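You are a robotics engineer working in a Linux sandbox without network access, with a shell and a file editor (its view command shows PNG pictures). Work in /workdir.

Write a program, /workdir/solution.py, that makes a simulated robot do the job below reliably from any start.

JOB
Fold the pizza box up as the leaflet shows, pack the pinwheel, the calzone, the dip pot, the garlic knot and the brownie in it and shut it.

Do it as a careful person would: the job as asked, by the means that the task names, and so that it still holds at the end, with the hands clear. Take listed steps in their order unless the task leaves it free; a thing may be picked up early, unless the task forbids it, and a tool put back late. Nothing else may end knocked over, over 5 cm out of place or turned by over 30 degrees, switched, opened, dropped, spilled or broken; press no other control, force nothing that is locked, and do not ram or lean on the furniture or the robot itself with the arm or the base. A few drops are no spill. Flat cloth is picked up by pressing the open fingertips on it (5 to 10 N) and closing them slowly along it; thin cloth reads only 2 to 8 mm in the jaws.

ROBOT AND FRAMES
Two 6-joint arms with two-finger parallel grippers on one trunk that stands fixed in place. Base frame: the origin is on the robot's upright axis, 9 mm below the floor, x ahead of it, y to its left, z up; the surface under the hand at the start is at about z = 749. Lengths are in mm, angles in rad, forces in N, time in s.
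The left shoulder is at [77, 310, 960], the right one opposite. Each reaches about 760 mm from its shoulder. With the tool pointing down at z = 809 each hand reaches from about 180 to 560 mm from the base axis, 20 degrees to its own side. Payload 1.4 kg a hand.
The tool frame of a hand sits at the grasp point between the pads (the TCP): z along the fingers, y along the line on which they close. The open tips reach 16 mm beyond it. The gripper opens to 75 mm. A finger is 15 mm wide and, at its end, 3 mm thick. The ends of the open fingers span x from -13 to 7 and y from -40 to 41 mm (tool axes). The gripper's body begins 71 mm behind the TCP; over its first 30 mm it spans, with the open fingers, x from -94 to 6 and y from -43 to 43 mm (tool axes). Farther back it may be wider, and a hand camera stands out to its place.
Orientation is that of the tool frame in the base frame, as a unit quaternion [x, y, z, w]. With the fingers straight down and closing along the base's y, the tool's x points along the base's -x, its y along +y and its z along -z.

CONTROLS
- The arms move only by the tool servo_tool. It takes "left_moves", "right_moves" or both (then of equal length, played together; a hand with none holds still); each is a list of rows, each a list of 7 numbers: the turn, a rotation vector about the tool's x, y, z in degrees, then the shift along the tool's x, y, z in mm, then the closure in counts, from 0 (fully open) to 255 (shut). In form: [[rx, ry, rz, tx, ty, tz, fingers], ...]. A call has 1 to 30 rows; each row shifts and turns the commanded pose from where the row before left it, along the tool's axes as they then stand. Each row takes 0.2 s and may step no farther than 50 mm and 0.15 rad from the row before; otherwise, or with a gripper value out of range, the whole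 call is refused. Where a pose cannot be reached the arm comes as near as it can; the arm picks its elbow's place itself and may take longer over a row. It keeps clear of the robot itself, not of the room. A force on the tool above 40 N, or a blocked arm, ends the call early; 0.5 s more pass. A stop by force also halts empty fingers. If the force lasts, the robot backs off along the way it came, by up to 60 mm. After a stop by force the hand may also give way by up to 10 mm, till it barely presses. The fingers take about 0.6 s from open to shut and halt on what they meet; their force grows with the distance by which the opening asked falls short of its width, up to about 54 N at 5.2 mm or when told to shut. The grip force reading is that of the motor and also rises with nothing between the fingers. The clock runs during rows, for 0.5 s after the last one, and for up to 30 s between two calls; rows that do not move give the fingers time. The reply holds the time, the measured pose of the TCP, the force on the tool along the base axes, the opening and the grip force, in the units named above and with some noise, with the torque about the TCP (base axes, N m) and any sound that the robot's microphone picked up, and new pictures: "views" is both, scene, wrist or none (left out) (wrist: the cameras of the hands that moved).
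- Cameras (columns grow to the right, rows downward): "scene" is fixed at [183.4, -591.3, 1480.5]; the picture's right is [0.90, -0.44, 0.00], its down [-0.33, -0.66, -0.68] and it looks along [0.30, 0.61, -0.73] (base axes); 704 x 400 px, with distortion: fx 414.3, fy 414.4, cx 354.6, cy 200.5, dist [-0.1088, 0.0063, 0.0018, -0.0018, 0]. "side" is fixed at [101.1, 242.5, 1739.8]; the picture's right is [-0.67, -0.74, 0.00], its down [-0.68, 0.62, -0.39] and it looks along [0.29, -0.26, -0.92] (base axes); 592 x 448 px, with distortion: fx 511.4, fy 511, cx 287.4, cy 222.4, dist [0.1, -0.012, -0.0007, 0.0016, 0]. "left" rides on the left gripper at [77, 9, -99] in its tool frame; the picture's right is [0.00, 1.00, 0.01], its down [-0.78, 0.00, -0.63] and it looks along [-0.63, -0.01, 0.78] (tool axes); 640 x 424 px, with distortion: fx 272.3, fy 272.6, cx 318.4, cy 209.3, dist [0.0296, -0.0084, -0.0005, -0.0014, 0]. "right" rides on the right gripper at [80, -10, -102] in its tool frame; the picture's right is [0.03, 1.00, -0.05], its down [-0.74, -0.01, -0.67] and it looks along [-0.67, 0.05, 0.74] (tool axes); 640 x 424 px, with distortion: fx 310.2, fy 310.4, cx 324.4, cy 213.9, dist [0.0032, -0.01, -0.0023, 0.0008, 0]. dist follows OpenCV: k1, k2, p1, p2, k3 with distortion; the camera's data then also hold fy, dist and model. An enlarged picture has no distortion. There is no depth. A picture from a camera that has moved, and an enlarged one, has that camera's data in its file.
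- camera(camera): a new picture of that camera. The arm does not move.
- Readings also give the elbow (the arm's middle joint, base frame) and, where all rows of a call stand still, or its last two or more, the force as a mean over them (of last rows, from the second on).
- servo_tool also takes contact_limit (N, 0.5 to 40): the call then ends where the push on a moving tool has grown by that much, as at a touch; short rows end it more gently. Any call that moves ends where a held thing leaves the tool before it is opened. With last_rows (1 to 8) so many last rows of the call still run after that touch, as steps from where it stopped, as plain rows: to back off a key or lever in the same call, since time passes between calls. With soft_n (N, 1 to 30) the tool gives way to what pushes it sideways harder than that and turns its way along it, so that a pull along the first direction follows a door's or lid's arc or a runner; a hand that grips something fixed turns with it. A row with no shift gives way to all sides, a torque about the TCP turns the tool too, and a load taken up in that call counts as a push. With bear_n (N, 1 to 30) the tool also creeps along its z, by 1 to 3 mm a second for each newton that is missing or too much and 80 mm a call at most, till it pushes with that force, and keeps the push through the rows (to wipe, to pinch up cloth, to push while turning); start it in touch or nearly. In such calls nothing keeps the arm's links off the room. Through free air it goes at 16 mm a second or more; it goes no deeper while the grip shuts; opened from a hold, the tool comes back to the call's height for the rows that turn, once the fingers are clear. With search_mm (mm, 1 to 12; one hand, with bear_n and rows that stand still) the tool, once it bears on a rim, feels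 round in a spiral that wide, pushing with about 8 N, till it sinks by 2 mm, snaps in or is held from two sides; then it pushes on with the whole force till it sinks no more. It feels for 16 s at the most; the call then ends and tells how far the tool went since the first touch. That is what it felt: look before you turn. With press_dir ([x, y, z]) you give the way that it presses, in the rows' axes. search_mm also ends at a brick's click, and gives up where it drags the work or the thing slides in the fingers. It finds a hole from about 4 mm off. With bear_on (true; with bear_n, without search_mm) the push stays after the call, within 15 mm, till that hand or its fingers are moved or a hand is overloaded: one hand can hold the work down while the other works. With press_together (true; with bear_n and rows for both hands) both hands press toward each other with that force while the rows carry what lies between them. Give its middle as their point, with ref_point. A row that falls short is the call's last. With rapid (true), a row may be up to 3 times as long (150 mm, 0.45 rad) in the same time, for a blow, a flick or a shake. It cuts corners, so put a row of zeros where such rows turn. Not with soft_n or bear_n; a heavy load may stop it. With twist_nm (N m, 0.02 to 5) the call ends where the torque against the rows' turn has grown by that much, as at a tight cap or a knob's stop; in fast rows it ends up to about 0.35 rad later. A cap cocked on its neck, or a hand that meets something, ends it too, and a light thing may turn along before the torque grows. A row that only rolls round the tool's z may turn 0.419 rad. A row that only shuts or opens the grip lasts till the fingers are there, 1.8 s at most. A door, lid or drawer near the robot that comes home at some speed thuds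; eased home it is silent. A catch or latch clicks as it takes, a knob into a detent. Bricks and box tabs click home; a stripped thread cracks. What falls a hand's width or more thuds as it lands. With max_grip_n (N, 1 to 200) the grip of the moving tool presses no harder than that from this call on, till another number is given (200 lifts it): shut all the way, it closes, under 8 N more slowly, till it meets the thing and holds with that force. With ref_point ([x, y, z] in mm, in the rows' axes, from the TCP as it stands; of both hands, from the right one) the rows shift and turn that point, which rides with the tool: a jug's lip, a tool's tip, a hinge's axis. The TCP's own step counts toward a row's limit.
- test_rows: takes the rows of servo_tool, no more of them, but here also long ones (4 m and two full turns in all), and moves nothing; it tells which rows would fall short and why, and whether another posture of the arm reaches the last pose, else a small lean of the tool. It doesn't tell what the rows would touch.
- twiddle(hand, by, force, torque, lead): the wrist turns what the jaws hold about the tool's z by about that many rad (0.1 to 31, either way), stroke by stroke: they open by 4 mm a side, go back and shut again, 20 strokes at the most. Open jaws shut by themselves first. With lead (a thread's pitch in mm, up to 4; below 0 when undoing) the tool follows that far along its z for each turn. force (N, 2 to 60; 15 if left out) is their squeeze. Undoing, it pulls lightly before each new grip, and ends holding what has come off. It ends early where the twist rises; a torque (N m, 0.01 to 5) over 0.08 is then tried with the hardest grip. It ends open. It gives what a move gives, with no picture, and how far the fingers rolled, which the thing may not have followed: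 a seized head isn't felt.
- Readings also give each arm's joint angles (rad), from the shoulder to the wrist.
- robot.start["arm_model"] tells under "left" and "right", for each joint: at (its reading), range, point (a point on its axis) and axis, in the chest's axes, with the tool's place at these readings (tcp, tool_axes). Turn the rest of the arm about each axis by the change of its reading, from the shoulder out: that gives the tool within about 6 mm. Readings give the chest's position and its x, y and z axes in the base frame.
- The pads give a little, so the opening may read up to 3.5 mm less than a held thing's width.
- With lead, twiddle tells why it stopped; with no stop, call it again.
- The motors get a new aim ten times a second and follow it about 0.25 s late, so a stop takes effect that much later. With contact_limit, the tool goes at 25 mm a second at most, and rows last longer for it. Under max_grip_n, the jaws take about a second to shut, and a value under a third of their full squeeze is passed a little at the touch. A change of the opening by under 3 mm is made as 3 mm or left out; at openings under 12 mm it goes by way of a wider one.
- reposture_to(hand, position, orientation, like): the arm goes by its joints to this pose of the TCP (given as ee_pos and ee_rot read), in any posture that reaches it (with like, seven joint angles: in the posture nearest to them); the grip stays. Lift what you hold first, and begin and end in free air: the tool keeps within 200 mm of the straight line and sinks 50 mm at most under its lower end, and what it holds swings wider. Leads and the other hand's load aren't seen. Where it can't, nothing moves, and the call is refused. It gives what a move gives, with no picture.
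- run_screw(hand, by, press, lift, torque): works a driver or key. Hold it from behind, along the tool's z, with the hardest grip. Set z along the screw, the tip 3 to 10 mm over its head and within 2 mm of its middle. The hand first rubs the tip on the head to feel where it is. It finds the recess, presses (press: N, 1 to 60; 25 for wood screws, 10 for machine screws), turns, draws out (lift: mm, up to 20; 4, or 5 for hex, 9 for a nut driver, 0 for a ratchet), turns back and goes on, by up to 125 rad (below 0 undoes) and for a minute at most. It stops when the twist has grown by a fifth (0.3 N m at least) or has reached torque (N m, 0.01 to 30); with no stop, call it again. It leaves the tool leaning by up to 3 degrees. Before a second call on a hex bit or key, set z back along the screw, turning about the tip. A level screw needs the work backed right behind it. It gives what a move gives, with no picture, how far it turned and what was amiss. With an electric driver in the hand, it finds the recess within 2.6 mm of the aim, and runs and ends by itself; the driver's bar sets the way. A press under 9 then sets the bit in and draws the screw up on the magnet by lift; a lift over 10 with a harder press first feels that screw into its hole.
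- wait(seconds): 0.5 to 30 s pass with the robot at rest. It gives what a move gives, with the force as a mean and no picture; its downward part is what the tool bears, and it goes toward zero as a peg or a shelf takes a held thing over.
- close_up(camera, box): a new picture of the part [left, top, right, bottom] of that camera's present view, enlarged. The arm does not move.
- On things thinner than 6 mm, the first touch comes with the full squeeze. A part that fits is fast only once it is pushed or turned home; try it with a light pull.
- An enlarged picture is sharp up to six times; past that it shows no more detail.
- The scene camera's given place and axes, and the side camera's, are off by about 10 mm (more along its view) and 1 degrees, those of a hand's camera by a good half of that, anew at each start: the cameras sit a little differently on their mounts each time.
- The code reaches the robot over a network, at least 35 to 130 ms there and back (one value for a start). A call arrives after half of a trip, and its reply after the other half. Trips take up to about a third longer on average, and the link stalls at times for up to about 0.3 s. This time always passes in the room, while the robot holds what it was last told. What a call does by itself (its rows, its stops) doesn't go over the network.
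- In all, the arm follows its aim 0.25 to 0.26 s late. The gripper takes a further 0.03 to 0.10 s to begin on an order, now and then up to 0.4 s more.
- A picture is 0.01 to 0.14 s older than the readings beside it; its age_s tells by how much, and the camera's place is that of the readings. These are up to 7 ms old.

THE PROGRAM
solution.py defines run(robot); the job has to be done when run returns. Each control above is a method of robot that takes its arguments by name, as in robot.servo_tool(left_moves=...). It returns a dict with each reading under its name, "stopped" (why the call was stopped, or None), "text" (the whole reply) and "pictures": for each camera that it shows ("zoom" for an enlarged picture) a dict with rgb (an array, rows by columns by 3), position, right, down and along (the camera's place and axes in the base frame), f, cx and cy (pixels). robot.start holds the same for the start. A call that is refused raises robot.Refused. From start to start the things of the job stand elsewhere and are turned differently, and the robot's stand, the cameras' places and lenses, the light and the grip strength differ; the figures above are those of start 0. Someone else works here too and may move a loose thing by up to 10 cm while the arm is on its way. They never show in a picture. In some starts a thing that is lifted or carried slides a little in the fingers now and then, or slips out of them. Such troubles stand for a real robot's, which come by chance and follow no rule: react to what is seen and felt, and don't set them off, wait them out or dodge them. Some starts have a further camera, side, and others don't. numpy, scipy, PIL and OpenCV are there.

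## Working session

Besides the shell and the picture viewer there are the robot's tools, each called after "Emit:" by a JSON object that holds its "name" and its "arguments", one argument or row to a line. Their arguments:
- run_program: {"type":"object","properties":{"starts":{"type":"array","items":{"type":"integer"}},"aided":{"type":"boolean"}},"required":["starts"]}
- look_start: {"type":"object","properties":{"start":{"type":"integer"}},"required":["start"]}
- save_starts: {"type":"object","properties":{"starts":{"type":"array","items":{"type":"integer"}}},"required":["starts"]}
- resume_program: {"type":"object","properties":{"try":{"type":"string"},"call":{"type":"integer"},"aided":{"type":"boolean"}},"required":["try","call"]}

Start 0 reads:
clock: 0.0
left_ee_pos: [267.7, 453.7, 1007.8]
left_ee_rot: [-0.007, 1.0, 0.001, -0.005]
left_contact_force: [0.6, 0.2, 1.2]
left_torque: [0.01, 0.01, 0.02]
left_gripper_width: 75.0
left_gripper_force: 0.1
left_joint angles: [-0.546, 0.099, 0.0, 1.613, 1.438, 1.578, -0.532]
left_elbow: [99.0, 323.9, 1222.9]
right_ee_pos: [308.4, -123.7, 960.1]
right_ee_rot: [-0.008, 1.0, 0.009, 0.002]
right_contact_force: [-0.1, 0.5, -0.1]
right_torque: [0.06, 0.01, 0.03]
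right_gripper_width: 75.0
right_gripper_force: 0.1
right_joint angles: [0.539, 0.258, 0.0, 1.611, 1.262, 1.557, 0.524]
right_elbow: [134.9, -255.0, 1215.0]
chest position: [0.1, -0.0, 960.1]
chest axes: [[1.0, -0.0004, 0.0], [0.0004, 1.0, 0.0], [0.0, 0.0, 1.0]]
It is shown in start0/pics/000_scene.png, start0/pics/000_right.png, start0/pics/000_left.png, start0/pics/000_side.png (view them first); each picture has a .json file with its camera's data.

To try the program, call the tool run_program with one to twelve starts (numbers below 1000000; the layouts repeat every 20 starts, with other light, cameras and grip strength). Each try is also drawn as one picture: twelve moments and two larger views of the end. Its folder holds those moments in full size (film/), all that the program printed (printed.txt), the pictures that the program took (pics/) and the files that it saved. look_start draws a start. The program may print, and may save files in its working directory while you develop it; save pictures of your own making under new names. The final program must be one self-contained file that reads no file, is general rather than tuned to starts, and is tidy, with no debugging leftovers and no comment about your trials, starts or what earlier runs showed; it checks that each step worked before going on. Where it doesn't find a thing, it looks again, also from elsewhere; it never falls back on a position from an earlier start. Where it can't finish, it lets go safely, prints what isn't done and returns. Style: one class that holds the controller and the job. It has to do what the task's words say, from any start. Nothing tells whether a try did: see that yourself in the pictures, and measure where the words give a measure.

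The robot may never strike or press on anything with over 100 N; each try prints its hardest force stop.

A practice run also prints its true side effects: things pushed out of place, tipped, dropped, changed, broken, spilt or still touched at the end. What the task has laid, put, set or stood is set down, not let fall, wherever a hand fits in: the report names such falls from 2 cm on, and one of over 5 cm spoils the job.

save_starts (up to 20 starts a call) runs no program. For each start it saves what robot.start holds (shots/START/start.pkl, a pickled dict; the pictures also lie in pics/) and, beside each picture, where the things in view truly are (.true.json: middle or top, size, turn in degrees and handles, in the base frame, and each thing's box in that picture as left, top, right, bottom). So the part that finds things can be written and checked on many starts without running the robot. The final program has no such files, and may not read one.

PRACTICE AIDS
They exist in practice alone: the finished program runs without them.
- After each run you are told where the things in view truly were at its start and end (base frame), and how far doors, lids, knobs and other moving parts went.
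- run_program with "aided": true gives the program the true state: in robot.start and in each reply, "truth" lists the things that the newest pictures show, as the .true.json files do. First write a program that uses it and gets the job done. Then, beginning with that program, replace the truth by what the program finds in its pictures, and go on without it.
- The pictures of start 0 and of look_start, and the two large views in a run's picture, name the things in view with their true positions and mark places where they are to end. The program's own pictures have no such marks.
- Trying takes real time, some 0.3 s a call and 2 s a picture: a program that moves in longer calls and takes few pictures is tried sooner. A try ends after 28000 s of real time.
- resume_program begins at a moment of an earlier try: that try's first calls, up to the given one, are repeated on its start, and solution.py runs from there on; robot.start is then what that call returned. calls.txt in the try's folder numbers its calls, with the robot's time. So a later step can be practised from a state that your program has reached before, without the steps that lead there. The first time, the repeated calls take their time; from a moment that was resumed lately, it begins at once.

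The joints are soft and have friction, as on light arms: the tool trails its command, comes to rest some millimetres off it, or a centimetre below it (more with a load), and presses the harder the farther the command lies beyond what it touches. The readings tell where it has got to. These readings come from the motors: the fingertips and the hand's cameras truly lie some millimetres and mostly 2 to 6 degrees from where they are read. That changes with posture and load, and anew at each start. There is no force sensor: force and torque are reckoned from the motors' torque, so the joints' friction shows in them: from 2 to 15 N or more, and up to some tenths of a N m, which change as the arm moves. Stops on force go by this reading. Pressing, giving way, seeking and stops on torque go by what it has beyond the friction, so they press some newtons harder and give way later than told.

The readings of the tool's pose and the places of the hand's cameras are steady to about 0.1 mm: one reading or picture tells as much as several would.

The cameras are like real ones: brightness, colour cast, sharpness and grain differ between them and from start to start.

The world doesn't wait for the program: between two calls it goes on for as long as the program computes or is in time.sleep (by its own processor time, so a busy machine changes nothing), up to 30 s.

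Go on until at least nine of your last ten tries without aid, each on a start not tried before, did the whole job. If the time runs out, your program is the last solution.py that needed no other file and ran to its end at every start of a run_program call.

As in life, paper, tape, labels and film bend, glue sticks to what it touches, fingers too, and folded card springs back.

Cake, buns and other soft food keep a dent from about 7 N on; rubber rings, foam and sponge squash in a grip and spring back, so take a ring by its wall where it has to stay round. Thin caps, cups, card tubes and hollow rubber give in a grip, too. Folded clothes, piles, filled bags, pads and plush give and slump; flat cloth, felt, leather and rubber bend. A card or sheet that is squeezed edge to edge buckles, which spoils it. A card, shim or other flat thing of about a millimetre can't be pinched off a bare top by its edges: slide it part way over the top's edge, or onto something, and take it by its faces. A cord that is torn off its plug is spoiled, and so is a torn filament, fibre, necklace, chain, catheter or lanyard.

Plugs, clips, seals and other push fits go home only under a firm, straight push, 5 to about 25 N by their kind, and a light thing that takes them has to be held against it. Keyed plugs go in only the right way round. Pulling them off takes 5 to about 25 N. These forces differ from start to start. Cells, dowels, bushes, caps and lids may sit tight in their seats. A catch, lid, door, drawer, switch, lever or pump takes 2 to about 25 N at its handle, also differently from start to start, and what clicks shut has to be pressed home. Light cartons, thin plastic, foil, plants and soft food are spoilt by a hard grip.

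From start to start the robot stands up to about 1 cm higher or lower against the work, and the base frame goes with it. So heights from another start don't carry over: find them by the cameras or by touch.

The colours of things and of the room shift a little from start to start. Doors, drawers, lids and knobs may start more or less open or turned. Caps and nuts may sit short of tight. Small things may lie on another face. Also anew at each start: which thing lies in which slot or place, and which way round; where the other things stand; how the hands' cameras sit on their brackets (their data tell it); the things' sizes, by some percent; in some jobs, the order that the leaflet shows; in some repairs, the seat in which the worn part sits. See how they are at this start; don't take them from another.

```bash
cd /workdir; ls -laR . | head -50; for f in start0/pics/*.json; do echo $f; cat $f; echo; done; nproc; free -g; python3 -c "import cv2,numpy,scipy;print(cv2.__version__,numpy.__version__,scipy.__version__)"
```

```text
.:
total 16
drwxr-xr-x  4 agent agent 4096 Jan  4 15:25 .
drwxr-xr-x 22 root  root  4096 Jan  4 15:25 ..
drwxr-xr-x  2 agent agent 4096 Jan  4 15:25 pics
drwxr-xr-x  3 agent agent 4096 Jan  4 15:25 start0

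./pics:
total 8
drwxr-xr-x 2 agent agent 4096 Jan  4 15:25 .
drwxr-xr-x 4 agent agent 4096 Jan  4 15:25 ..

./start0:
total 12
drwxr-xr-x 3 agent agent 4096 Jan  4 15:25 .
drwxr-xr-x 4 agent agent 4096 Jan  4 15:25 ..
drwxr-xr-x 2 agent agent 4096 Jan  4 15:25 pics

./start0/pics:
total 1804
drwxr-xr-x 2 agent agent   4096 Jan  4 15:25 .
drwxr-xr-x 3 agent agent   4096 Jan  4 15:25 ..
-rw-r--r-- 1 agent agent    277 Jan  1  1970 000_left.json
-rw-r--r-- 1 agent agent 434055 Jan  1  1970 000_left.png
-rw-r--r-- 1 agent agent    274 Jan  1  1970 000_right.json
-rw-r--r-- 1 agent agent 420345 Jan  1  1970 000_right.png
-rw-r--r-- 1 agent agent    274 Jan  1  1970 000_scene.json
-rw-r--r-- 1 agent agent 498278 Jan  1  1970 000_scene.png
-rw-r--r-- 1 agent agent    270 Jan  1  1970 000_side.json
-rw-r--r-- 1 agent agent 464038 Jan  1  1970 000_side.png
start0/pics/000_left.json
{"position": [192.4, 460.8, 1106.3], "right": [-0.0114, 0.9999, -0.0042], "down": [0.7843, 0.0115, 0.6203], "along": [0.6203, 0.0038, -0.7844], "f": 272.3, "cx": 318.4, "cy": 209.3, "fy": 272.6, "dist": [0.0296, -0.0084, -0.0005, -0.0014, 0], "model": "radial", "age_s": 0.045}
start0/pics/000_right.json
{"position": [228.4, -136.4, 1061.6], "right": [-0.0466, 0.997, 0.0627], "down": [0.7361, -0.0081, 0.6767], "along": [0.6752, 0.0777, -0.7336], "f": 310.2, "cx": 324.4, "cy": 213.9, "fy": 310.4, "dist": [0.0032, -0.01, -0.0023, 0.0008, 0], "model": "radial", "age_s": 0.034}
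start0/pics/000_scene.json
{"position": [183.4, -591.3, 1480.5], "right": [0.8966, -0.4429, 0.0], "down": [-0.325, -0.6578, -0.6795], "along": [0.301, 0.6092, -0.7337], "f": 414.3, "cx": 354.6, "cy": 200.5, "fy": 414.4, "dist": [-0.1088, 0.0063, 0.0018, -0.0018, 0], "model": "radial", "age_s": 0.057}
start0/pics/000_side.json
{"position": [101.1, 242.5, 1739.8], "right": [-0.673, -0.7397, 0.0], "down": [-0.681, 0.6196, -0.3904], "along": [0.2887, -0.2627, -0.9207], "f": 511.4, "cx": 287.4, "cy": 222.4, "fy": 511.0, "dist": [0.1, -0.012, -0.0007, 0.0016, 0], "model": "radial", "age_s": 0.114}
2
               total        used        free      shared  buff/cache   available
Mem:               3           0           3           0           0           3
Swap:              0           0           0
4.12.0 2.3.5 1.16.1
```

View /workdir/start0/pics/000_scene.png

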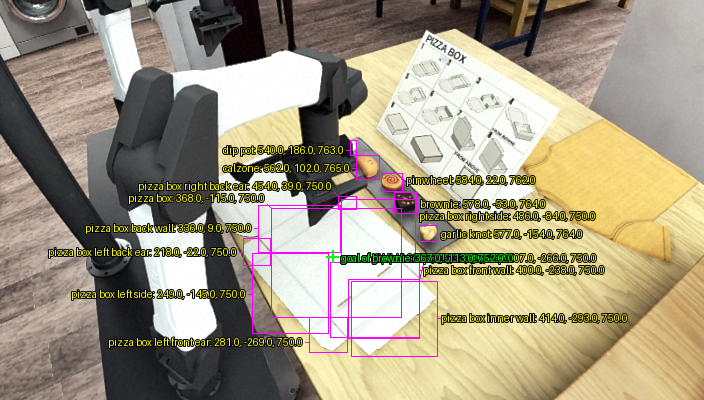

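View /workdir/start0/pics/000_side.png

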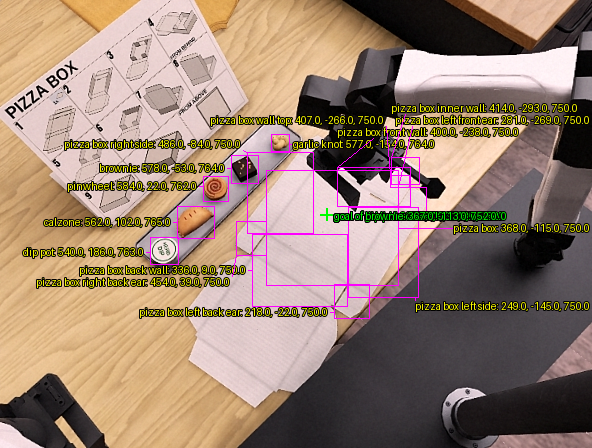

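View /workdir/start0/pics/000_left.png

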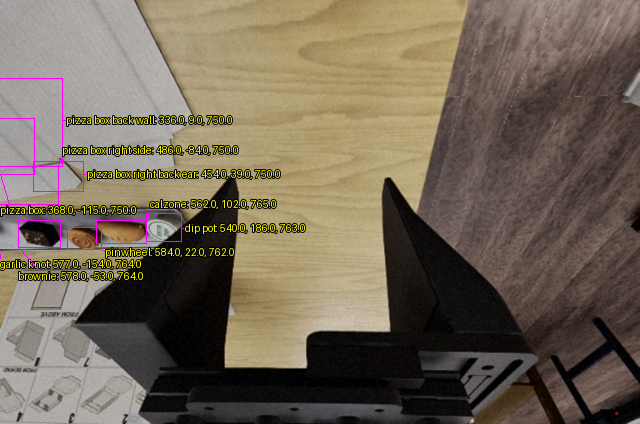

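View /workdir/start0/pics/000_right.png

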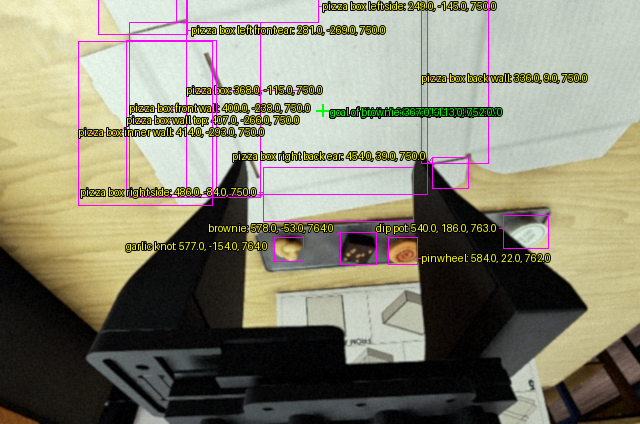

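Emit:
{"name": "save_starts", "arguments": {
  "starts": [0,1,2,3,4,5,6,7,8,9,10,11,12,13,14,15,16,17,18,19]
}}

```text
shots/0: start.pkl, pics/000_scene.true.json, pics/000_right.true.json, pics/000_left.true.json, pics/000_side.true.json
shots/1: start.pkl, pics/000_scene.true.json, pics/000_right.true.json, pics/000_left.true.json, pics/000_side.true.json
shots/2: start.pkl, pics/000_scene.true.json, pics/000_right.true.json, pics/000_left.true.json, pics/000_side.true.json
shots/3: start.pkl, pics/000_scene.true.json, pics/000_right.true.json, pics/000_left.true.json, pics/000_side.true.json
shots/4: start.pkl, pics/000_scene.true.json, pics/000_right.true.json, pics/000_left.true.json, pics/000_side.true.json
shots/5: start.pkl, pics/000_scene.true.json, pics/000_right.true.json, pics/000_left.true.json, pics/000_side.true.json
shots/6: start.pkl, pics/000_scene.true.json, pics/000_right.true.json, pics/000_left.true.json, pics/000_side.true.json
shots/7: start.pkl, pics/000_scene.true.json, pics/000_right.true.json, pics/000_left.true.json, pics/000_side.true.json
shots/8: start.pkl, pics/000_scene.true.json, pics/000_right.true.json, pics/000_left.true.json, pics/000_side.true.json
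shots/9: start.pkl, pics/000_scene.true.json, pics/000_right.true.json, pics/000_left.true.json, pics/000_side.true.json
shots/10: start.pkl, pics/000_scene.true.json, pics/000_right.true.json, pics/000_left.true.json, pics/000_side.true.json
shots/11: start.pkl, pics/000_scene.true.json, pics/000_right.true.json, pics/000_left.true.json, pics/000_side.true.json
shots/12: start.pkl, pics/000_scene.true.json, pics/000_right.true.json, pics/000_left.true.json, pics/000_side.true.json
shots/13: start.pkl, pics/000_scene.true.json, pics/000_right.true.json, pics/000_left.true.json, pics/000_side.true.json
shots/14: start.pkl, pics/000_scene.true.json, pics/000_right.true.json, pics/000_left.true.json, pics/000_side.true.json
shots/15: start.pkl, pics/000_scene.true.json, pics/000_right.true.json, pics/000_left.true.json, pics/000_side.true.json
shots/16: start.pkl, pics/000_scene.true.json, pics/000_right.true.json, pics/000_left.true.json, pics/000_side.true.json
shots/17: start.pkl, pics/000_scene.true.json, pics/000_right.true.json, pics/000_left.true.json, pics/000_side.true.json
shots/18: start.pkl, pics/000_scene.true.json, pics/000_right.true.json, pics/000_left.true.json, pics/000_side.true.json
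shots/19: start.pkl, pics/000_scene.true.json, pics/000_right.true.json, pics/000_left.true.json, pics/000_side.true.json
```

```bash
cd /workdir; cat > solution.py <<'E'
import numpy as np, pickle
from PIL import Image
def run(robot):
    s=robot.start
    print(s.keys()); print(s['text'])
    print(s.get('truth'))
    print(s['arm_model'])
    for i,(c,b) in enumerate([('scene',[370,20,570,190]),('side',[0,0,260,220]),('scene',[400,35,470,95]),('scene',[440,50,510,110]),('scene',[490,80,560,140]),('scene',[375,90,445,150]),('scene',[420,100,490,160]),('scene',[460,120,530,180]),('scene',[230,190,450,370]),('side',[170,140,440,420])]):
        r=robot.close_up(camera=c,box=b)
        print(r['text'])
        print({k:v for k,v in r['pictures']['zoom'].items() if k!='rgb'}, r['pictures']['zoom']['rgb'].shape)
E
```

```text
(no output)
```

Emit:
{"name": "run_program", "arguments": {
  "starts": [0],
  "aided": true
}}

```text
start 0: the program ran to its end; ended at 1 s after 10 calls; force stops 0; side effects: none; picture: runs/002_start0/film.png
truly, at the start (base frame, mm): pizza box middle [368.0, -115.0, 750.0], turned 14.0 degrees; pinwheel middle [584.0, 22.0, 762.0], turned -78.0 degrees; pizza box inside top [367.0, -113.0, 752.0], turned 14.0 degrees; calzone middle [562.0, 102.0, 765.0], turned -93.0 degrees; dip pot middle [540.0, 186.0, 763.0], turned 161.0 degrees; garlic knot middle [577.0, -154.0, 764.0], turned -28.0 degrees; brownie middle [578.0, -53.0, 764.0], turned 168.0 degrees; pizza box left side middle [249.0, -145.0, 750.0], turned to 0.0 degrees (shut 90.0, open 0.0); pizza box back wall middle [336.0, 9.0, 750.0], turned to -0.0 degrees (shut 90.0, open 0.0); pizza box left back ear middle [218.0, -22.0, 750.0], turned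 to 0.0 degrees (shut 90.0, open 0.0); pizza box front wall middle [400.0, -238.0, 750.0], turned to -0.0 degrees (shut 90.0, open 0.0); pizza box left front ear middle [281.0, -269.0, 750.0], turned to -0.0 degrees (shut 90.0, open 0.0); pizza box wall top middle [407.0, -266.0, 750.0], turned to -0.0 degrees (shut 90.0, open 0.0); pizza box right side middle [486.0, -84.0, 750.0], turned to 0.0 degrees (shut 90.0, open 0.0); pizza box inner wall middle [414.0, -293.0, 750.0], turned to 0.0 degrees (shut 90.0, open 0.0); pizza box right back ear middle [454.0, 39.0, 750.0], turned to 0.0 degrees (shut 90.0, open 0.0)
truly, at the end (base frame, mm): pizza box middle [368.0, -115.0, 750.0], turned 14.0 degrees; pinwheel middle [584.0, 22.0, 762.0], turned -78.0 degrees; pizza box inside top [367.0, -113.0, 752.0], turned 14.0 degrees; calzone middle [562.0, 102.0, 765.0], turned -93.0 degrees; dip pot middle [540.0, 186.0, 763.0], turned 161.0 degrees; garlic knot middle [577.0, -154.0, 764.0], turned -28.0 degrees; brownie middle [578.0, -53.0, 764.0], turned 168.0 degrees; pizza box left side middle [249.0, -145.0, 750.0], turned to 0.0 degrees (shut 90.0, open 0.0); pizza box back wall middle [336.0, 9.0, 750.0], turned to -0.0 degrees (shut 90.0, open 0.0); pizza box left back ear middle [218.0, -22.0, 750.0], turned to 0.0 degrees (shut 90.0, open 0.0); pizza box front wall middle [400.0, -238.0, 750.0], turned to -0.0 degrees (shut 90.0, open 0.0); pizza box left front ear middle [281.0, -269.0, 750.0], turned to -0.0 degrees (shut 90.0, open 0.0); pizza box wall top middle [407.0, -266.0, 750.0], turned to -0.0 degrees (shut 90.0, open 0.0); pizza box right side middle [486.0, -84.0, 750.0], turned to 0.0 degrees (shut 90.0, open 0.0); pizza box inner wall middle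 [414.0, -293.0, 750.0], turned to 0.0 degrees (shut 90.0, open 0.0); pizza box right back ear middle [454.0, 39.0, 750.0], turned to 0.0 degrees (shut 90.0, open 0.0)
truly, parts that move: pizza box left side turns from 90 (shut) to 0 (open) degrees: 0 at the start, 0 to 0 on the way, 0 at the end; pizza box back wall turns from 90 (shut) to 0 (open) degrees: -0 at the start, -0 to -0 on the way, -0 at the end; pizza box left back ear turns from 90 (shut) to 0 (open) degrees: 0 at the start, 0 to 0 on the way, 0 at the end; pizza box front wall turns from 90 (shut) to 0 (open) degrees: -0 at the start, -0 to -0 on the way, -0 at the end; pizza box left front ear turns from 90 (shut) to 0 (open) degrees: -0 at the start, -0 to -0 on the way, -0 at the end; pizza box wall top turns from 90 (shut) to 0 (open) degrees: -0 at the start, -0 to -0 on the way, -0 at the end; pizza box right side turns from 90 (shut) to 0 (open) degrees: 0 at the start, 0 to 0 on the way, 0 at the end; pizza box inner wall turns from 90 (shut) to 0 (open) degrees: 0 at the start, 0 to 0 on the way, 0 at the end
681 ,  0.6196, -0.3904]), 'along': array([ 0.2887, -0.2627, -0.9207]), 'f': 1065.4, 'cx': 615.8, 'cy': 455.0, 'age_s': 0.11} (450, 592, 3)
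6.18 times; it has an f, cx and cy of its own
{'position': array([ 183.4, -591.3, 1480.5]), 'right': array([ 0.8966, -0.4429,  0.    ]), 'down': array([-0.325 , -0.6578, -0.6795]), 'along': array([ 0.301 ,  0.6092, -0.7337]), 'f': 2562.2, 'cx': -158.5, 'cy': 1055.5, 'age_s': 0.057} (397, 704, 3)
6.16 times; it has an f, cx and cy of its own
{'position': array([ 183.4, -591.3, 1480.5]), 'right': array([ 0.8966, -0.4429,  0.    ]), 'down': array([-0.325 , -0.6578, -0.6795]), 'along': array([ 0.301 ,  0.6092, -0.7337]), 'f': 2551.0, 'cx': -410.2, 'cy': 960.7, 'age_s': 0.117} (397, 704, 3)
6.16 times; it has an f, cx and cy of its own
{'position': array([ 183.4, -591.3, 1480.5]), 'right': array([ 0.8966, -0.4429,  0.    ]), 'down': array([-0.325 , -0.6578, -0.6795]), 'along': array([ 0.301 ,  0.6092, -0.7337]), 'f': 2551.0, 'cx': -732.7, 'cy': 775.6, 'age_s': 0.053} (397, 704, 3)
6.44 times; it has an f, cx and cy of its own
{'position': array([ 183.4, -591.3, 1480.5]), 'right': array([ 0.8966, -0.4429,  0.    ]), 'down': array([-0.325 , -0.6578, -0.6795]), 'along': array([ 0.301 ,  0.6092, -0.7337]), 'f': 2667.6, 'cx': -9.8, 'cy': 722.7, 'age_s': 0.113} (397, 704, 3)
6.39 times; it has an f, cx and cy of its own
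{'position': array([ 183.4, -591.3, 1480.5]), 'right': array([ 0.8966, -0.4429,  0.    ]), 'down': array([-0.325 , -0.6578, -0.6795]), 'along': array([ 0.301 ,  0.6092, -0.7337]), 'f': 2647.4, 'cx': -300.3, 'cy': 656.6, 'age_s': 0.117} (397, 704, 3)
6.39 times; it has an f, cx and cy of its own
{'position': array([ 183.4, -591.3, 1480.5]), 'right': array([ 0.8966, -0.4429,  0.    ]), 'down': array([-0.325 , -0.6578, -0.6795]), 'along': array([ 0.301 ,  0.6092, -0.7337]), 'f': 2647.4, 'cx': -564.5, 'cy': 529.3, 'age_s': 0.11} (397, 704, 3)
2.15 times; it has an f, cx and cy of its own
{'position': array([ 183.4, -591.3, 1480.5]), 'right': array([ 0.8966, -0.4429,  0.    ]), 'down': array([-0.325 , -0.6578, -0.6795]), 'along': array([ 0.301 ,  0.6092, -0.7337]), 'f': 890.6, 'cx': 383.9, 'cy': 22.9, 'age_s': 0.113} (397, 704, 3)
1.62 times; it has an f, cx and cy of its own
{'position': array([ 101.1,  242.5, 1739.8]), 'right': array([-0.673 , -0.7397,  0.    ]), 'down': array([-0.681 ,  0.6196, -0.3904]), 'along': array([ 0.2887, -0.2627, -0.9207]), 'f': 830.7, 'cx': 268.2, 'cy': 133.4, 'age_s': 0.096} (450, 592, 3)
```

```bash
cd /workdir; ls -R runs/002_start0 | head -50; head -c 9000 runs/002_start0/printed.txt; echo; cat shots/0/pics/000_side.true.json; cat runs/002_start0/calls.txt
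```

```text
runs/002_start0:
calls.txt
film
film.png
pics
printed.txt
solution.py

runs/002_start0/film:
00_0s.png
01_0s.png
02_0s.png
03_0s.png
04_0s.png
05_0s.png
06_1s.png
07_1s.png
08_1s.png
09_1s.png
10_1s.png
11_1s.png

runs/002_start0/pics:
000_left.json
000_left.png
000_right.json
000_right.png
000_scene.json
000_scene.png
000_side.json
000_side.png
001_zoom.json
001_zoom.png
002_zoom.json
002_zoom.png
003_zoom.json
003_zoom.png
004_zoom.json
004_zoom.png
005_zoom.json
005_zoom.png
006_zoom.json
006_zoom.png
007_zoom.json
007_zoom.png
008_zoom.json
008_zoom.png
009_zoom.json
009_zoom.png
010_zoom.json
dict_keys(['stopped', 'text', 'clock', 'left_ee_pos', 'left_ee_rot', 'left_contact_force', 'left_torque', 'left_gripper_width', 'left_gripper_force', 'left_joint angles', 'left_elbow', 'right_ee_pos', 'right_ee_rot', 'right_contact_force', 'right_torque', 'right_gripper_width', 'right_gripper_force', 'right_joint angles', 'right_elbow', 'chest position', 'chest axes', 'truth', 'pictures', 'arm_model'])
clock: 0.0
left_ee_pos: [267.7, 453.7, 1007.8]
left_ee_rot: [-0.007, 1.0, 0.001, -0.005]
left_contact_force: [0.6, 0.2, 1.2]
left_torque: [0.01, 0.01, 0.02]
left_gripper_width: 75.0
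left_gripper_force: 0.1
left_joint angles: [-0.546, 0.099, 0.0, 1.613, 1.438, 1.578, -0.532]
left_elbow: [99.0, 323.9, 1222.9]
right_ee_pos: [308.4, -123.7, 960.1]
right_ee_rot: [-0.008, 1.0, 0.009, 0.002]
right_contact_force: [-0.1, 0.5, -0.1]
right_torque: [0.06, 0.01, 0.03]
right_gripper_width: 75.0
right_gripper_force: 0.1
right_joint angles: [0.539, 0.258, 0.0, 1.611, 1.262, 1.557, 0.524]
right_elbow: [134.9, -255.0, 1215.0]
chest position: [0.1, -0.0, 960.1]
chest axes: [[1.0, -0.0004, 0.0], [0.0004, 1.0, 0.0], [0.0, 0.0, 1.0]]
[{'name': 'pizza box', 'centre': [368.0, -115.0, 750.0], 'size': [193.0, 203.0, 3.0], 'yaw': 14.0, 'tilt': 0, 'foot_top_z': [749.0, 752.0]}, {'name': 'pinwheel', 'centre': [584.0, 22.0, 762.0], 'size': [51.0, 51.0, 19.0], 'yaw': -78.0, 'tilt': 0, 'foot_top_z': [753.0, 771.0]}, {'name': 'pizza box inside', 'top': [367.0, -113.0, 752.0], 'size': [166.0, 166.0], 'yaw': 14.0}, {'name': 'calzone', 'centre': [562.0, 102.0, 765.0], 'size': [78.0, 46.0, 23.0], 'yaw': -93.0, 'tilt': 0, 'foot_top_z': [753.0, 776.0]}, {'name': 'dip pot', 'centre': [540.0, 186.0, 763.0], 'size': [55.0, 55.0, 21.0], 'yaw': 161.0, 'tilt': 0, 'foot_top_z': [753.0, 774.0]}, {'name': 'garlic knot', 'centre': [577.0, -154.0, 764.0], 'size': [39.0, 39.0, 23.0], 'yaw': -28.0, 'tilt': 0, 'foot_top_z': [753.0, 776.0]}, {'name': 'brownie', 'centre': [578.0, -53.0, 764.0], 'size': [41.0, 41.0, 22.0], 'yaw': 168.0, 'tilt': 0, 'foot_top_z': [753.0, 775.0]}, {'name': 'pizza box left side', 'centre': [249.0, -145.0, 750.0], 'moves': 'turns', 'axis': [-0.25, 0.97, 0.0], 'pivot': [274.0, -139.0, 750.0], 'now': 0.0, 'shut_open': [90.0, 0.0]}, {'name': 'pizza box back wall', 'centre': [336.0, 9.0, 750.0], 'moves': 'turns', 'axis': [0.97, 0.25, 0.0], 'pivot': [342.0, -16.0, 750.0], 'now': -0.0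, 'shut_open': [90.0, 0.0]}, {'name': 'pizza box left back ear', 'centre': [218.0, -22.0, 750.0], 'handles': [[222.0, 1.0, 750.0]], 'moves': 'turns', 'axis': [0.97, 0.25, 0.0], 'pivot': [224.0, -50.0, 750.0], 'now': 0.0, 'shut_open': [90.0, 0.0]}, {'name': 'pizza box front wall', 'centre': [400.0, -238.0, 750.0], 'moves': 'turns', 'axis': [-0.97, -0.25, 0.0], 'pivot': [393.0, -213.0, 750.0], 'now': -0.0, 'shut_open': [90.0, 0.0]}, {'name': 'pizza box left front ear', 'centre': [281.0, -269.0, 750.0], 'handles': [[297.0, -288.0, 750.0]], 'moves': 'turns', 'axis': [-0.97, -0.25, 0.0], 'pivot': [273.0, -240.0, 750.0], 'now': -0.0, 'shut_open': [90.0, 0.0]}, {'name': 'pizza box wall top', 'centre': [407.0, -266.0, 750.0], 'moves': 'turns', 'axis': [-0.97, -0.25, 0.0], 'pivot': [406.0, -262.0, 750.0], 'now': -0.0, 'shut_open': [90.0, 0.0]}, {'name': 'pizza box right side', 'centre': [486.0, -84.0, 750.0], 'moves': 'turns', 'axis': [0.25, -0.97, 0.0], 'pivot': [461.0, -90.0, 750.0], 'now': 0.0, 'shut_open': [90.0, 0.0]}, {'name': 'pizza box inner wall', 'centre': [414.0, -293.0, 750.0], 'handles': [[418.0, -310.0, 750.0]], 'moves': 'turns', 'axis': [-0.97, -0.25, 0.0], 'pivot': [408.0, -269.0, 750.0], 'now': 0.0, 'shut_open': [90.0, 0.0]}, {'name': 'pizza box right back ear', 'centre': [454.0, 39.0, 750.0], 'handles': [[445.0, 59.0, 750.0]], 'moves': 'turns', 'axis': [0.97, 0.25, 0.0], 'pivot': [462.0, 11.0, 750.0], 'now': 0.0, 'shut_open': [90.0, 0.0]}]
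{'left': {'at': [-0.54681, 0.09896, 0.0, 1.61251, 1.4378, 1.57708, -0.5318], 'range': [[-2.58309, 3.01942], [-1.53589, 2.05949], [0.0, 0.0], [0.03491, 3.05433], [-1.53589, 1.53589], [0.03491, 3.10669], [-2.05949, 2.05949]], 'point': [[60.0, 300.0, -40.9], [77.1, 310.4, 0.0], [77.1, 310.4, 0.0], [99.4, 323.9, 262.7], [313.8, 454.4, 287.8], [347.0, 474.7, 213.5], [312.9, 454.2, 178.5]], 'axis': [[0.0, 0.0, -1.0], [-0.5199, 0.8542, 0.0], [0.0, 0.0, 0.0], [-0.5199, 0.8542, 0.0], [-0.5199, 0.8542, 0.0], [0.8542, 0.5199, -0.0076], [0.0097, -0.0014, 1.0]], 'slides': [False, False, False, False, False, False, False], 'tcp': [267.7, 453.7, 47.9], 'tool_axes': [[-0.9998, -0.015, 0.0097], [-0.015, 0.9999, 0.0015], [-0.0097, 0.0014, -1.0]]}, 'right': {'at': [0.53896, 0.25831, 0.0, 1.61111, 1.26135, 1.55753, 0.5229], 'range': [[-2.58309, 3.01942], [-1.53589, 2.05949], [0.0, 0.0], [0.03491, 3.05433], [-1.53589, 1.53589], [0.03491, 3.10669], [-2.05949, 2.05949]], 'point': [[60.0, -300.0, -40.9], [77.2, -289.7, 0.0], [77.2, -289.7, 0.0], [135.0, -255.1, 255.2], [351.1, -125.8, 240.5], [385.7, -105.2, 166.9], [351.9, -124.9, 131.2]], 'axis': [[0.0, 0.0, 1.0], [-0.5133, 0.8582, 0.0], [0.0, 0.0, 0.0], [-0.5133, 0.8582, 0.0], [-0.5133, 0.8582, 0.0], [-0.8582, -0.5133, -0.0108], [0.0024, 0.0169, -0.9999]], 'slides': [False, False, False, False, False, False, False], 'tcp': [308.2, -123.4, 0.1], 'tool_axes': [[-0.9999, -0.0161, -0.0027], [-0.0161, 0.9997, 0.0168], [0.0024, 0.0169, -0.9999]]}}
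2.19 times; it has an f, cx and cy of its own
{'position': array([ 183.4, -591.3, 1480.5]), 'right': array([ 0.8966, -0.4429,  0.    ]), 'down': array([-0.325 , -0.6578, -0.6795]), 'along': array([ 0.301 ,  0.6092, -0.7337]), 'f': 905.3, 'cx': 84.6, 'cy': 419.7, 'age_s': 0.117} (397, 704, 3)
2.08 times; it has an f, cx and cy of its own
{'position': array([ 101.1,  242.5, 1739.8]), 'right': array([-0.673 , -0.7397,  0.    ]), 'down': array([-0.681 ,  0.6196, -0.3904]), 'along': array([ 0.2887, -0.2627, -0.9207]), 'f': 1065.4, 'cx': 615.8, 'cy': 455.0, 'age_s': 0.11} (450, 592, 3)
6.18 times; it has an f, cx and cy of its own
{'position': array([ 183.4, -591.3, 1480.5]), 'right': array([ 0.8966, -0.4429,  0.    ]), 'down': array([-0.325 , -0.6578, -0.6795]), 'along': array([ 0.301 ,  0.6092, -0.7337]), 'f': 2562.2, 'cx': -158.5, 'cy': 1055.5, 'age_s': 0.057} (397, 704, 3)
6.16 times; it has an f, cx and cy of its own
{'position': array([ 183.4, -591.3, 1480.5]), 'right': array([ 0.8966, -0.4429,  0.    ]), 'down': array([-0.325 , -0.6578, -0.6795]), 'along': array([ 0.301 ,  0.6092, -0.7337]), 'f': 2551.0, 'cx': -410.2, 'cy': 960.7, 'age_s': 0.117} (397, 704, 3)
6.16 times; it has an f, cx and cy of its own
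{'position': array([ 183.4, -591.3, 1480.5]), 'right': array([ 0.8966, -0.4429,  0.    ]), 'down': array([-0.325 , -0.6578, -0.6795]), 'along': array([ 0.301 ,  0.6092, -0.7337]), 'f': 2551.0, 'cx': -732.7, 'cy': 775.6, 'age_s': 0.053} (397, 704, 3)
6.44 times; it has an f, cx and cy of its own
{'position': array([ 183.4, -591.3, 1480.5]), 'right': array([ 0.8966, -0.4429,  0.    ]), 'down': array([-0.325 , -0.6578, -0.6795]), 'along': array([ 0.301 ,  0.6092, -0.7337]), 'f': 2667.6, 'cx': -9.8, 'cy': 722.7, 'age_s': 0.113} (397, 704, 3)
6.39 times; it has an f, cx and cy of its own
{'position': array([ 183.4, -591.3, 1480.5]), 'right': array([ 0.8966, -0.4429,  0.    ]), 'down': array([-0.325 , -0.6578, -0.6795]), 'along': array([ 0.301 ,  0.6092, -0.7337]), 'f': 2647.4, 'cx': -300.3, 'cy': 656.6, 'age_s': 0.117} (397, 704, 3)
6.39 times; it has an f, cx and cy of its own
{'position': array([ 183.4, -591.3, 1480.5]), 'right': array([ 0.8966, -0.4429,  0.    ]), 'down': array([-0.325 , -0.6578, -0.6795]), 'along': array([ 0.301 ,  0.6092, -0.7337]), 'f': 2647.4, 'cx': -564.5, 'cy': 529.3, 'age_s': 0.11} (397, 704, 3)
2.15 times; it has an f, cx and cy of its own
{'position': array([ 183.4, -591.3, 1480.5]), 'right': array([ 0.8966, -0.4429,  0.    ]), 'down': array([-0.325 , -0.6578, -0.6795]), 'along': array([ 0.301 ,  0.6092, -0.7337]), 'f': 890.6, 'cx': 383.9, 'cy': 22.9, 'age_s': 0.113} (397, 704, 3)
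1.62 times; it has an f, cx and cy of its own
{'position': array([ 101.1,  242.5, 1739.8]), 'right': array([-0.673 , -0.7397,  0.    ]), 'down': array([-0.681 ,  0.6196, -0.3904]), 'along': array([ 0.2887, -0.2627, -0.9207]), 'f': 830.7, 'cx': 268.2, 'cy': 133.4, 'age_s': 0.096} (450, 592, 3)

{"time_s": 0.0, "things": [{"name": "pizza box", "centre": [368.0, -115.0, 750.0], "size": [193.0, 203.0, 3.0], "yaw": 14.0, "tilt": 0, "foot_top_z": [749.0, 752.0], "box": [266, 170, 398, 285]}, {"name": "pinwheel", "centre": [584.0, 22.0, 762.0], "size": [51.0, 51.0, 19.0], "yaw": -78.0, "tilt": 0, "foot_top_z": [753.0, 771.0], "box": [203, 176, 228, 201]}, {"name": "pizza box inside", "top": [367.0, -113.0, 752.0], "size": [166.0, 166.0], "yaw": 14.0}, {"name": "calzone", "centre": [562.0, 102.0, 765.0], "size": [78.0, 46.0, 23.0], "yaw": -93.0, "tilt": 0, "foot_top_z": [753.0, 776.0], "box": [177, 206, 214, 238]}, {"name": "dip pot", "centre": [540.0, 186.0, 763.0], "size": [55.0, 55.0, 21.0], "yaw": 161.0, "tilt": 0, "foot_top_z": [753.0, 774.0], "box": [150, 237, 178, 264]}, {"name": "garlic knot", "centre": [577.0, -154.0, 764.0], "size": [39.0, 39.0, 23.0], "yaw": -28.0, "tilt": 0, "foot_top_z": [753.0, 776.0], "box": [271, 134, 289, 151]}, {"name": "brownie", "centre": [578.0, -53.0, 764.0], "size": [41.0, 41.0, 22.0], "yaw": 168.0, "tilt": 0, "foot_top_z": [753.0, 775.0], "box": [231, 155, 258, 183]}, {"name": "pizza box left side", "centre": [249.0, -145.0, 750.0], "moves": "turns", "axis": [-0.25, 0.97, 0.0], "pivot": [274.0, -139.0, 750.0], "now": 0.0, "shut_open": [90.0, 0.0], "box": [348, 207, 418, 297]}, {"name": "pizza box back wall", "centre": [336.0, 9.0, 750.0], "moves": "turns", "axis": [0.97, 0.25, 0.0], "pivot": [342.0, -16.0, 750.0], "now": -0.0, "shut_open":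 [90.0, 0.0], "box": [252, 234, 347, 306]}, {"name": "pizza box left back ear", "centre": [218.0, -22.0, 750.0], "handles": [[222.0, 1.0, 750.0]], "moves": "turns", "axis": [0.97, 0.25, 0.0], "pivot": [224.0, -50.0, 750.0], "now": 0.0, "shut_open": [90.0, 0.0], "box": [334, 284, 369, 318]}, {"name": "pizza box front wall", "centre": [400.0, -238.0, 750.0], "moves": "turns", "axis": [-0.97, -0.25, 0.0], "pivot": [393.0, -213.0, 750.0], "now": -0.0, "shut_open": [90.0, 0.0], "box": [337, 167, 410, 206]}, {"name": "pizza box left front ear", "centre": [281.0, -269.0, 750.0], "handles": [[297.0, -288.0, 750.0]], "moves": "turns", "axis": [-0.97, -0.25, 0.0], "pivot": [273.0, -240.0, 750.0], "now": -0.0, "shut_open": [90.0, 0.0], "box": [398, 187, 426, 218]}, {"name": "pizza box wall top", "centre": [407.0, -266.0, 750.0], "moves": "turns", "axis": [-0.97, -0.25, 0.0], "pivot": [406.0, -262.0, 750.0], "now": -0.0, "shut_open": [90.0, 0.0], "box": [390, 175, 409, 187]}, {"name": "pizza box right side", "centre": [486.0, -84.0, 750.0], "moves": "turns", "axis": [0.25, -0.97, 0.0], "pivot": [461.0, -90.0, 750.0], "now": 0.0, "shut_open": [90.0, 0.0], "box": [247, 152, 313, 233]}, {"name": "pizza box inner wall", "centre": [414.0, -293.0, 750.0], "handles": [[418.0, -310.0, 750.0]], "moves": "turns", "axis": [-0.97, -0.25, 0.0], "pivot": [408.0, -269.0, 750.0], "now": 0.0, "shut_open": [90.0, 0.0], "box": [391, 157, 419, 184]}, {"name": "pizza box right back ear", "centre": [454.0, 39.0, 750.0], "handles": [[445.0, 59.0, 750.0]], "moves": "turns", "axis": [0.97, 0.25, 0.0], "pivot": [462.0, 11.0, 750.0], "now": 0.0, "shut_open": [90.0, 0.0], "box": [236, 221, 266, 255]}]}1 0.1 s close_up
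2 0.1 s close_up
3 0.2 s close_up
4 0.3 s close_up
5 0.3 s close_up
6 0.4 s close_up
7 0.5 s close_up
8 0.5 s close_up
9 0.6 s close_up
10 0.7 s close_up
```

```bash
cd /workdir; cat > mont.py <<'E'
import sys
from PIL import Image, ImageDraw
def mont(files,out,cols=2,scale=1.0):
    ims=[Image.open(f).convert('RGB') for f in files]
    ims=[i.resize((int(i.width*scale),int(i.height*scale)),Image.LANCZOS) for i in ims]
    w=max(i.width for i in ims);h=max(i.height for i in ims)
    rows=(len(ims)+cols-1)//cols
    M=Image.new('RGB',(w*cols,h*rows))
    for k,i in enumerate(ims):
        ImageDraw.Draw(i).text((3,3),'/'.join(files[k].split('/')[-3:]),fill=(255,0,0))
        M.paste(i,((k%cols)*w,(k//cols)*h))
    M.save(out)
if __name__=='__main__':
    mont(sys.argv[4:],sys.argv[1],int(sys.argv[2]),float(sys.argv[3]))
E
python3 mont.py pics/m1.png 2 1 runs/002_start0/pics/00[3-8]_zoom.png; python3 mont.py pics/m2.png 2 1.2 runs/002_start0/pics/0{01,02,09,10}_zoom.png
```

```text
(no output)
```

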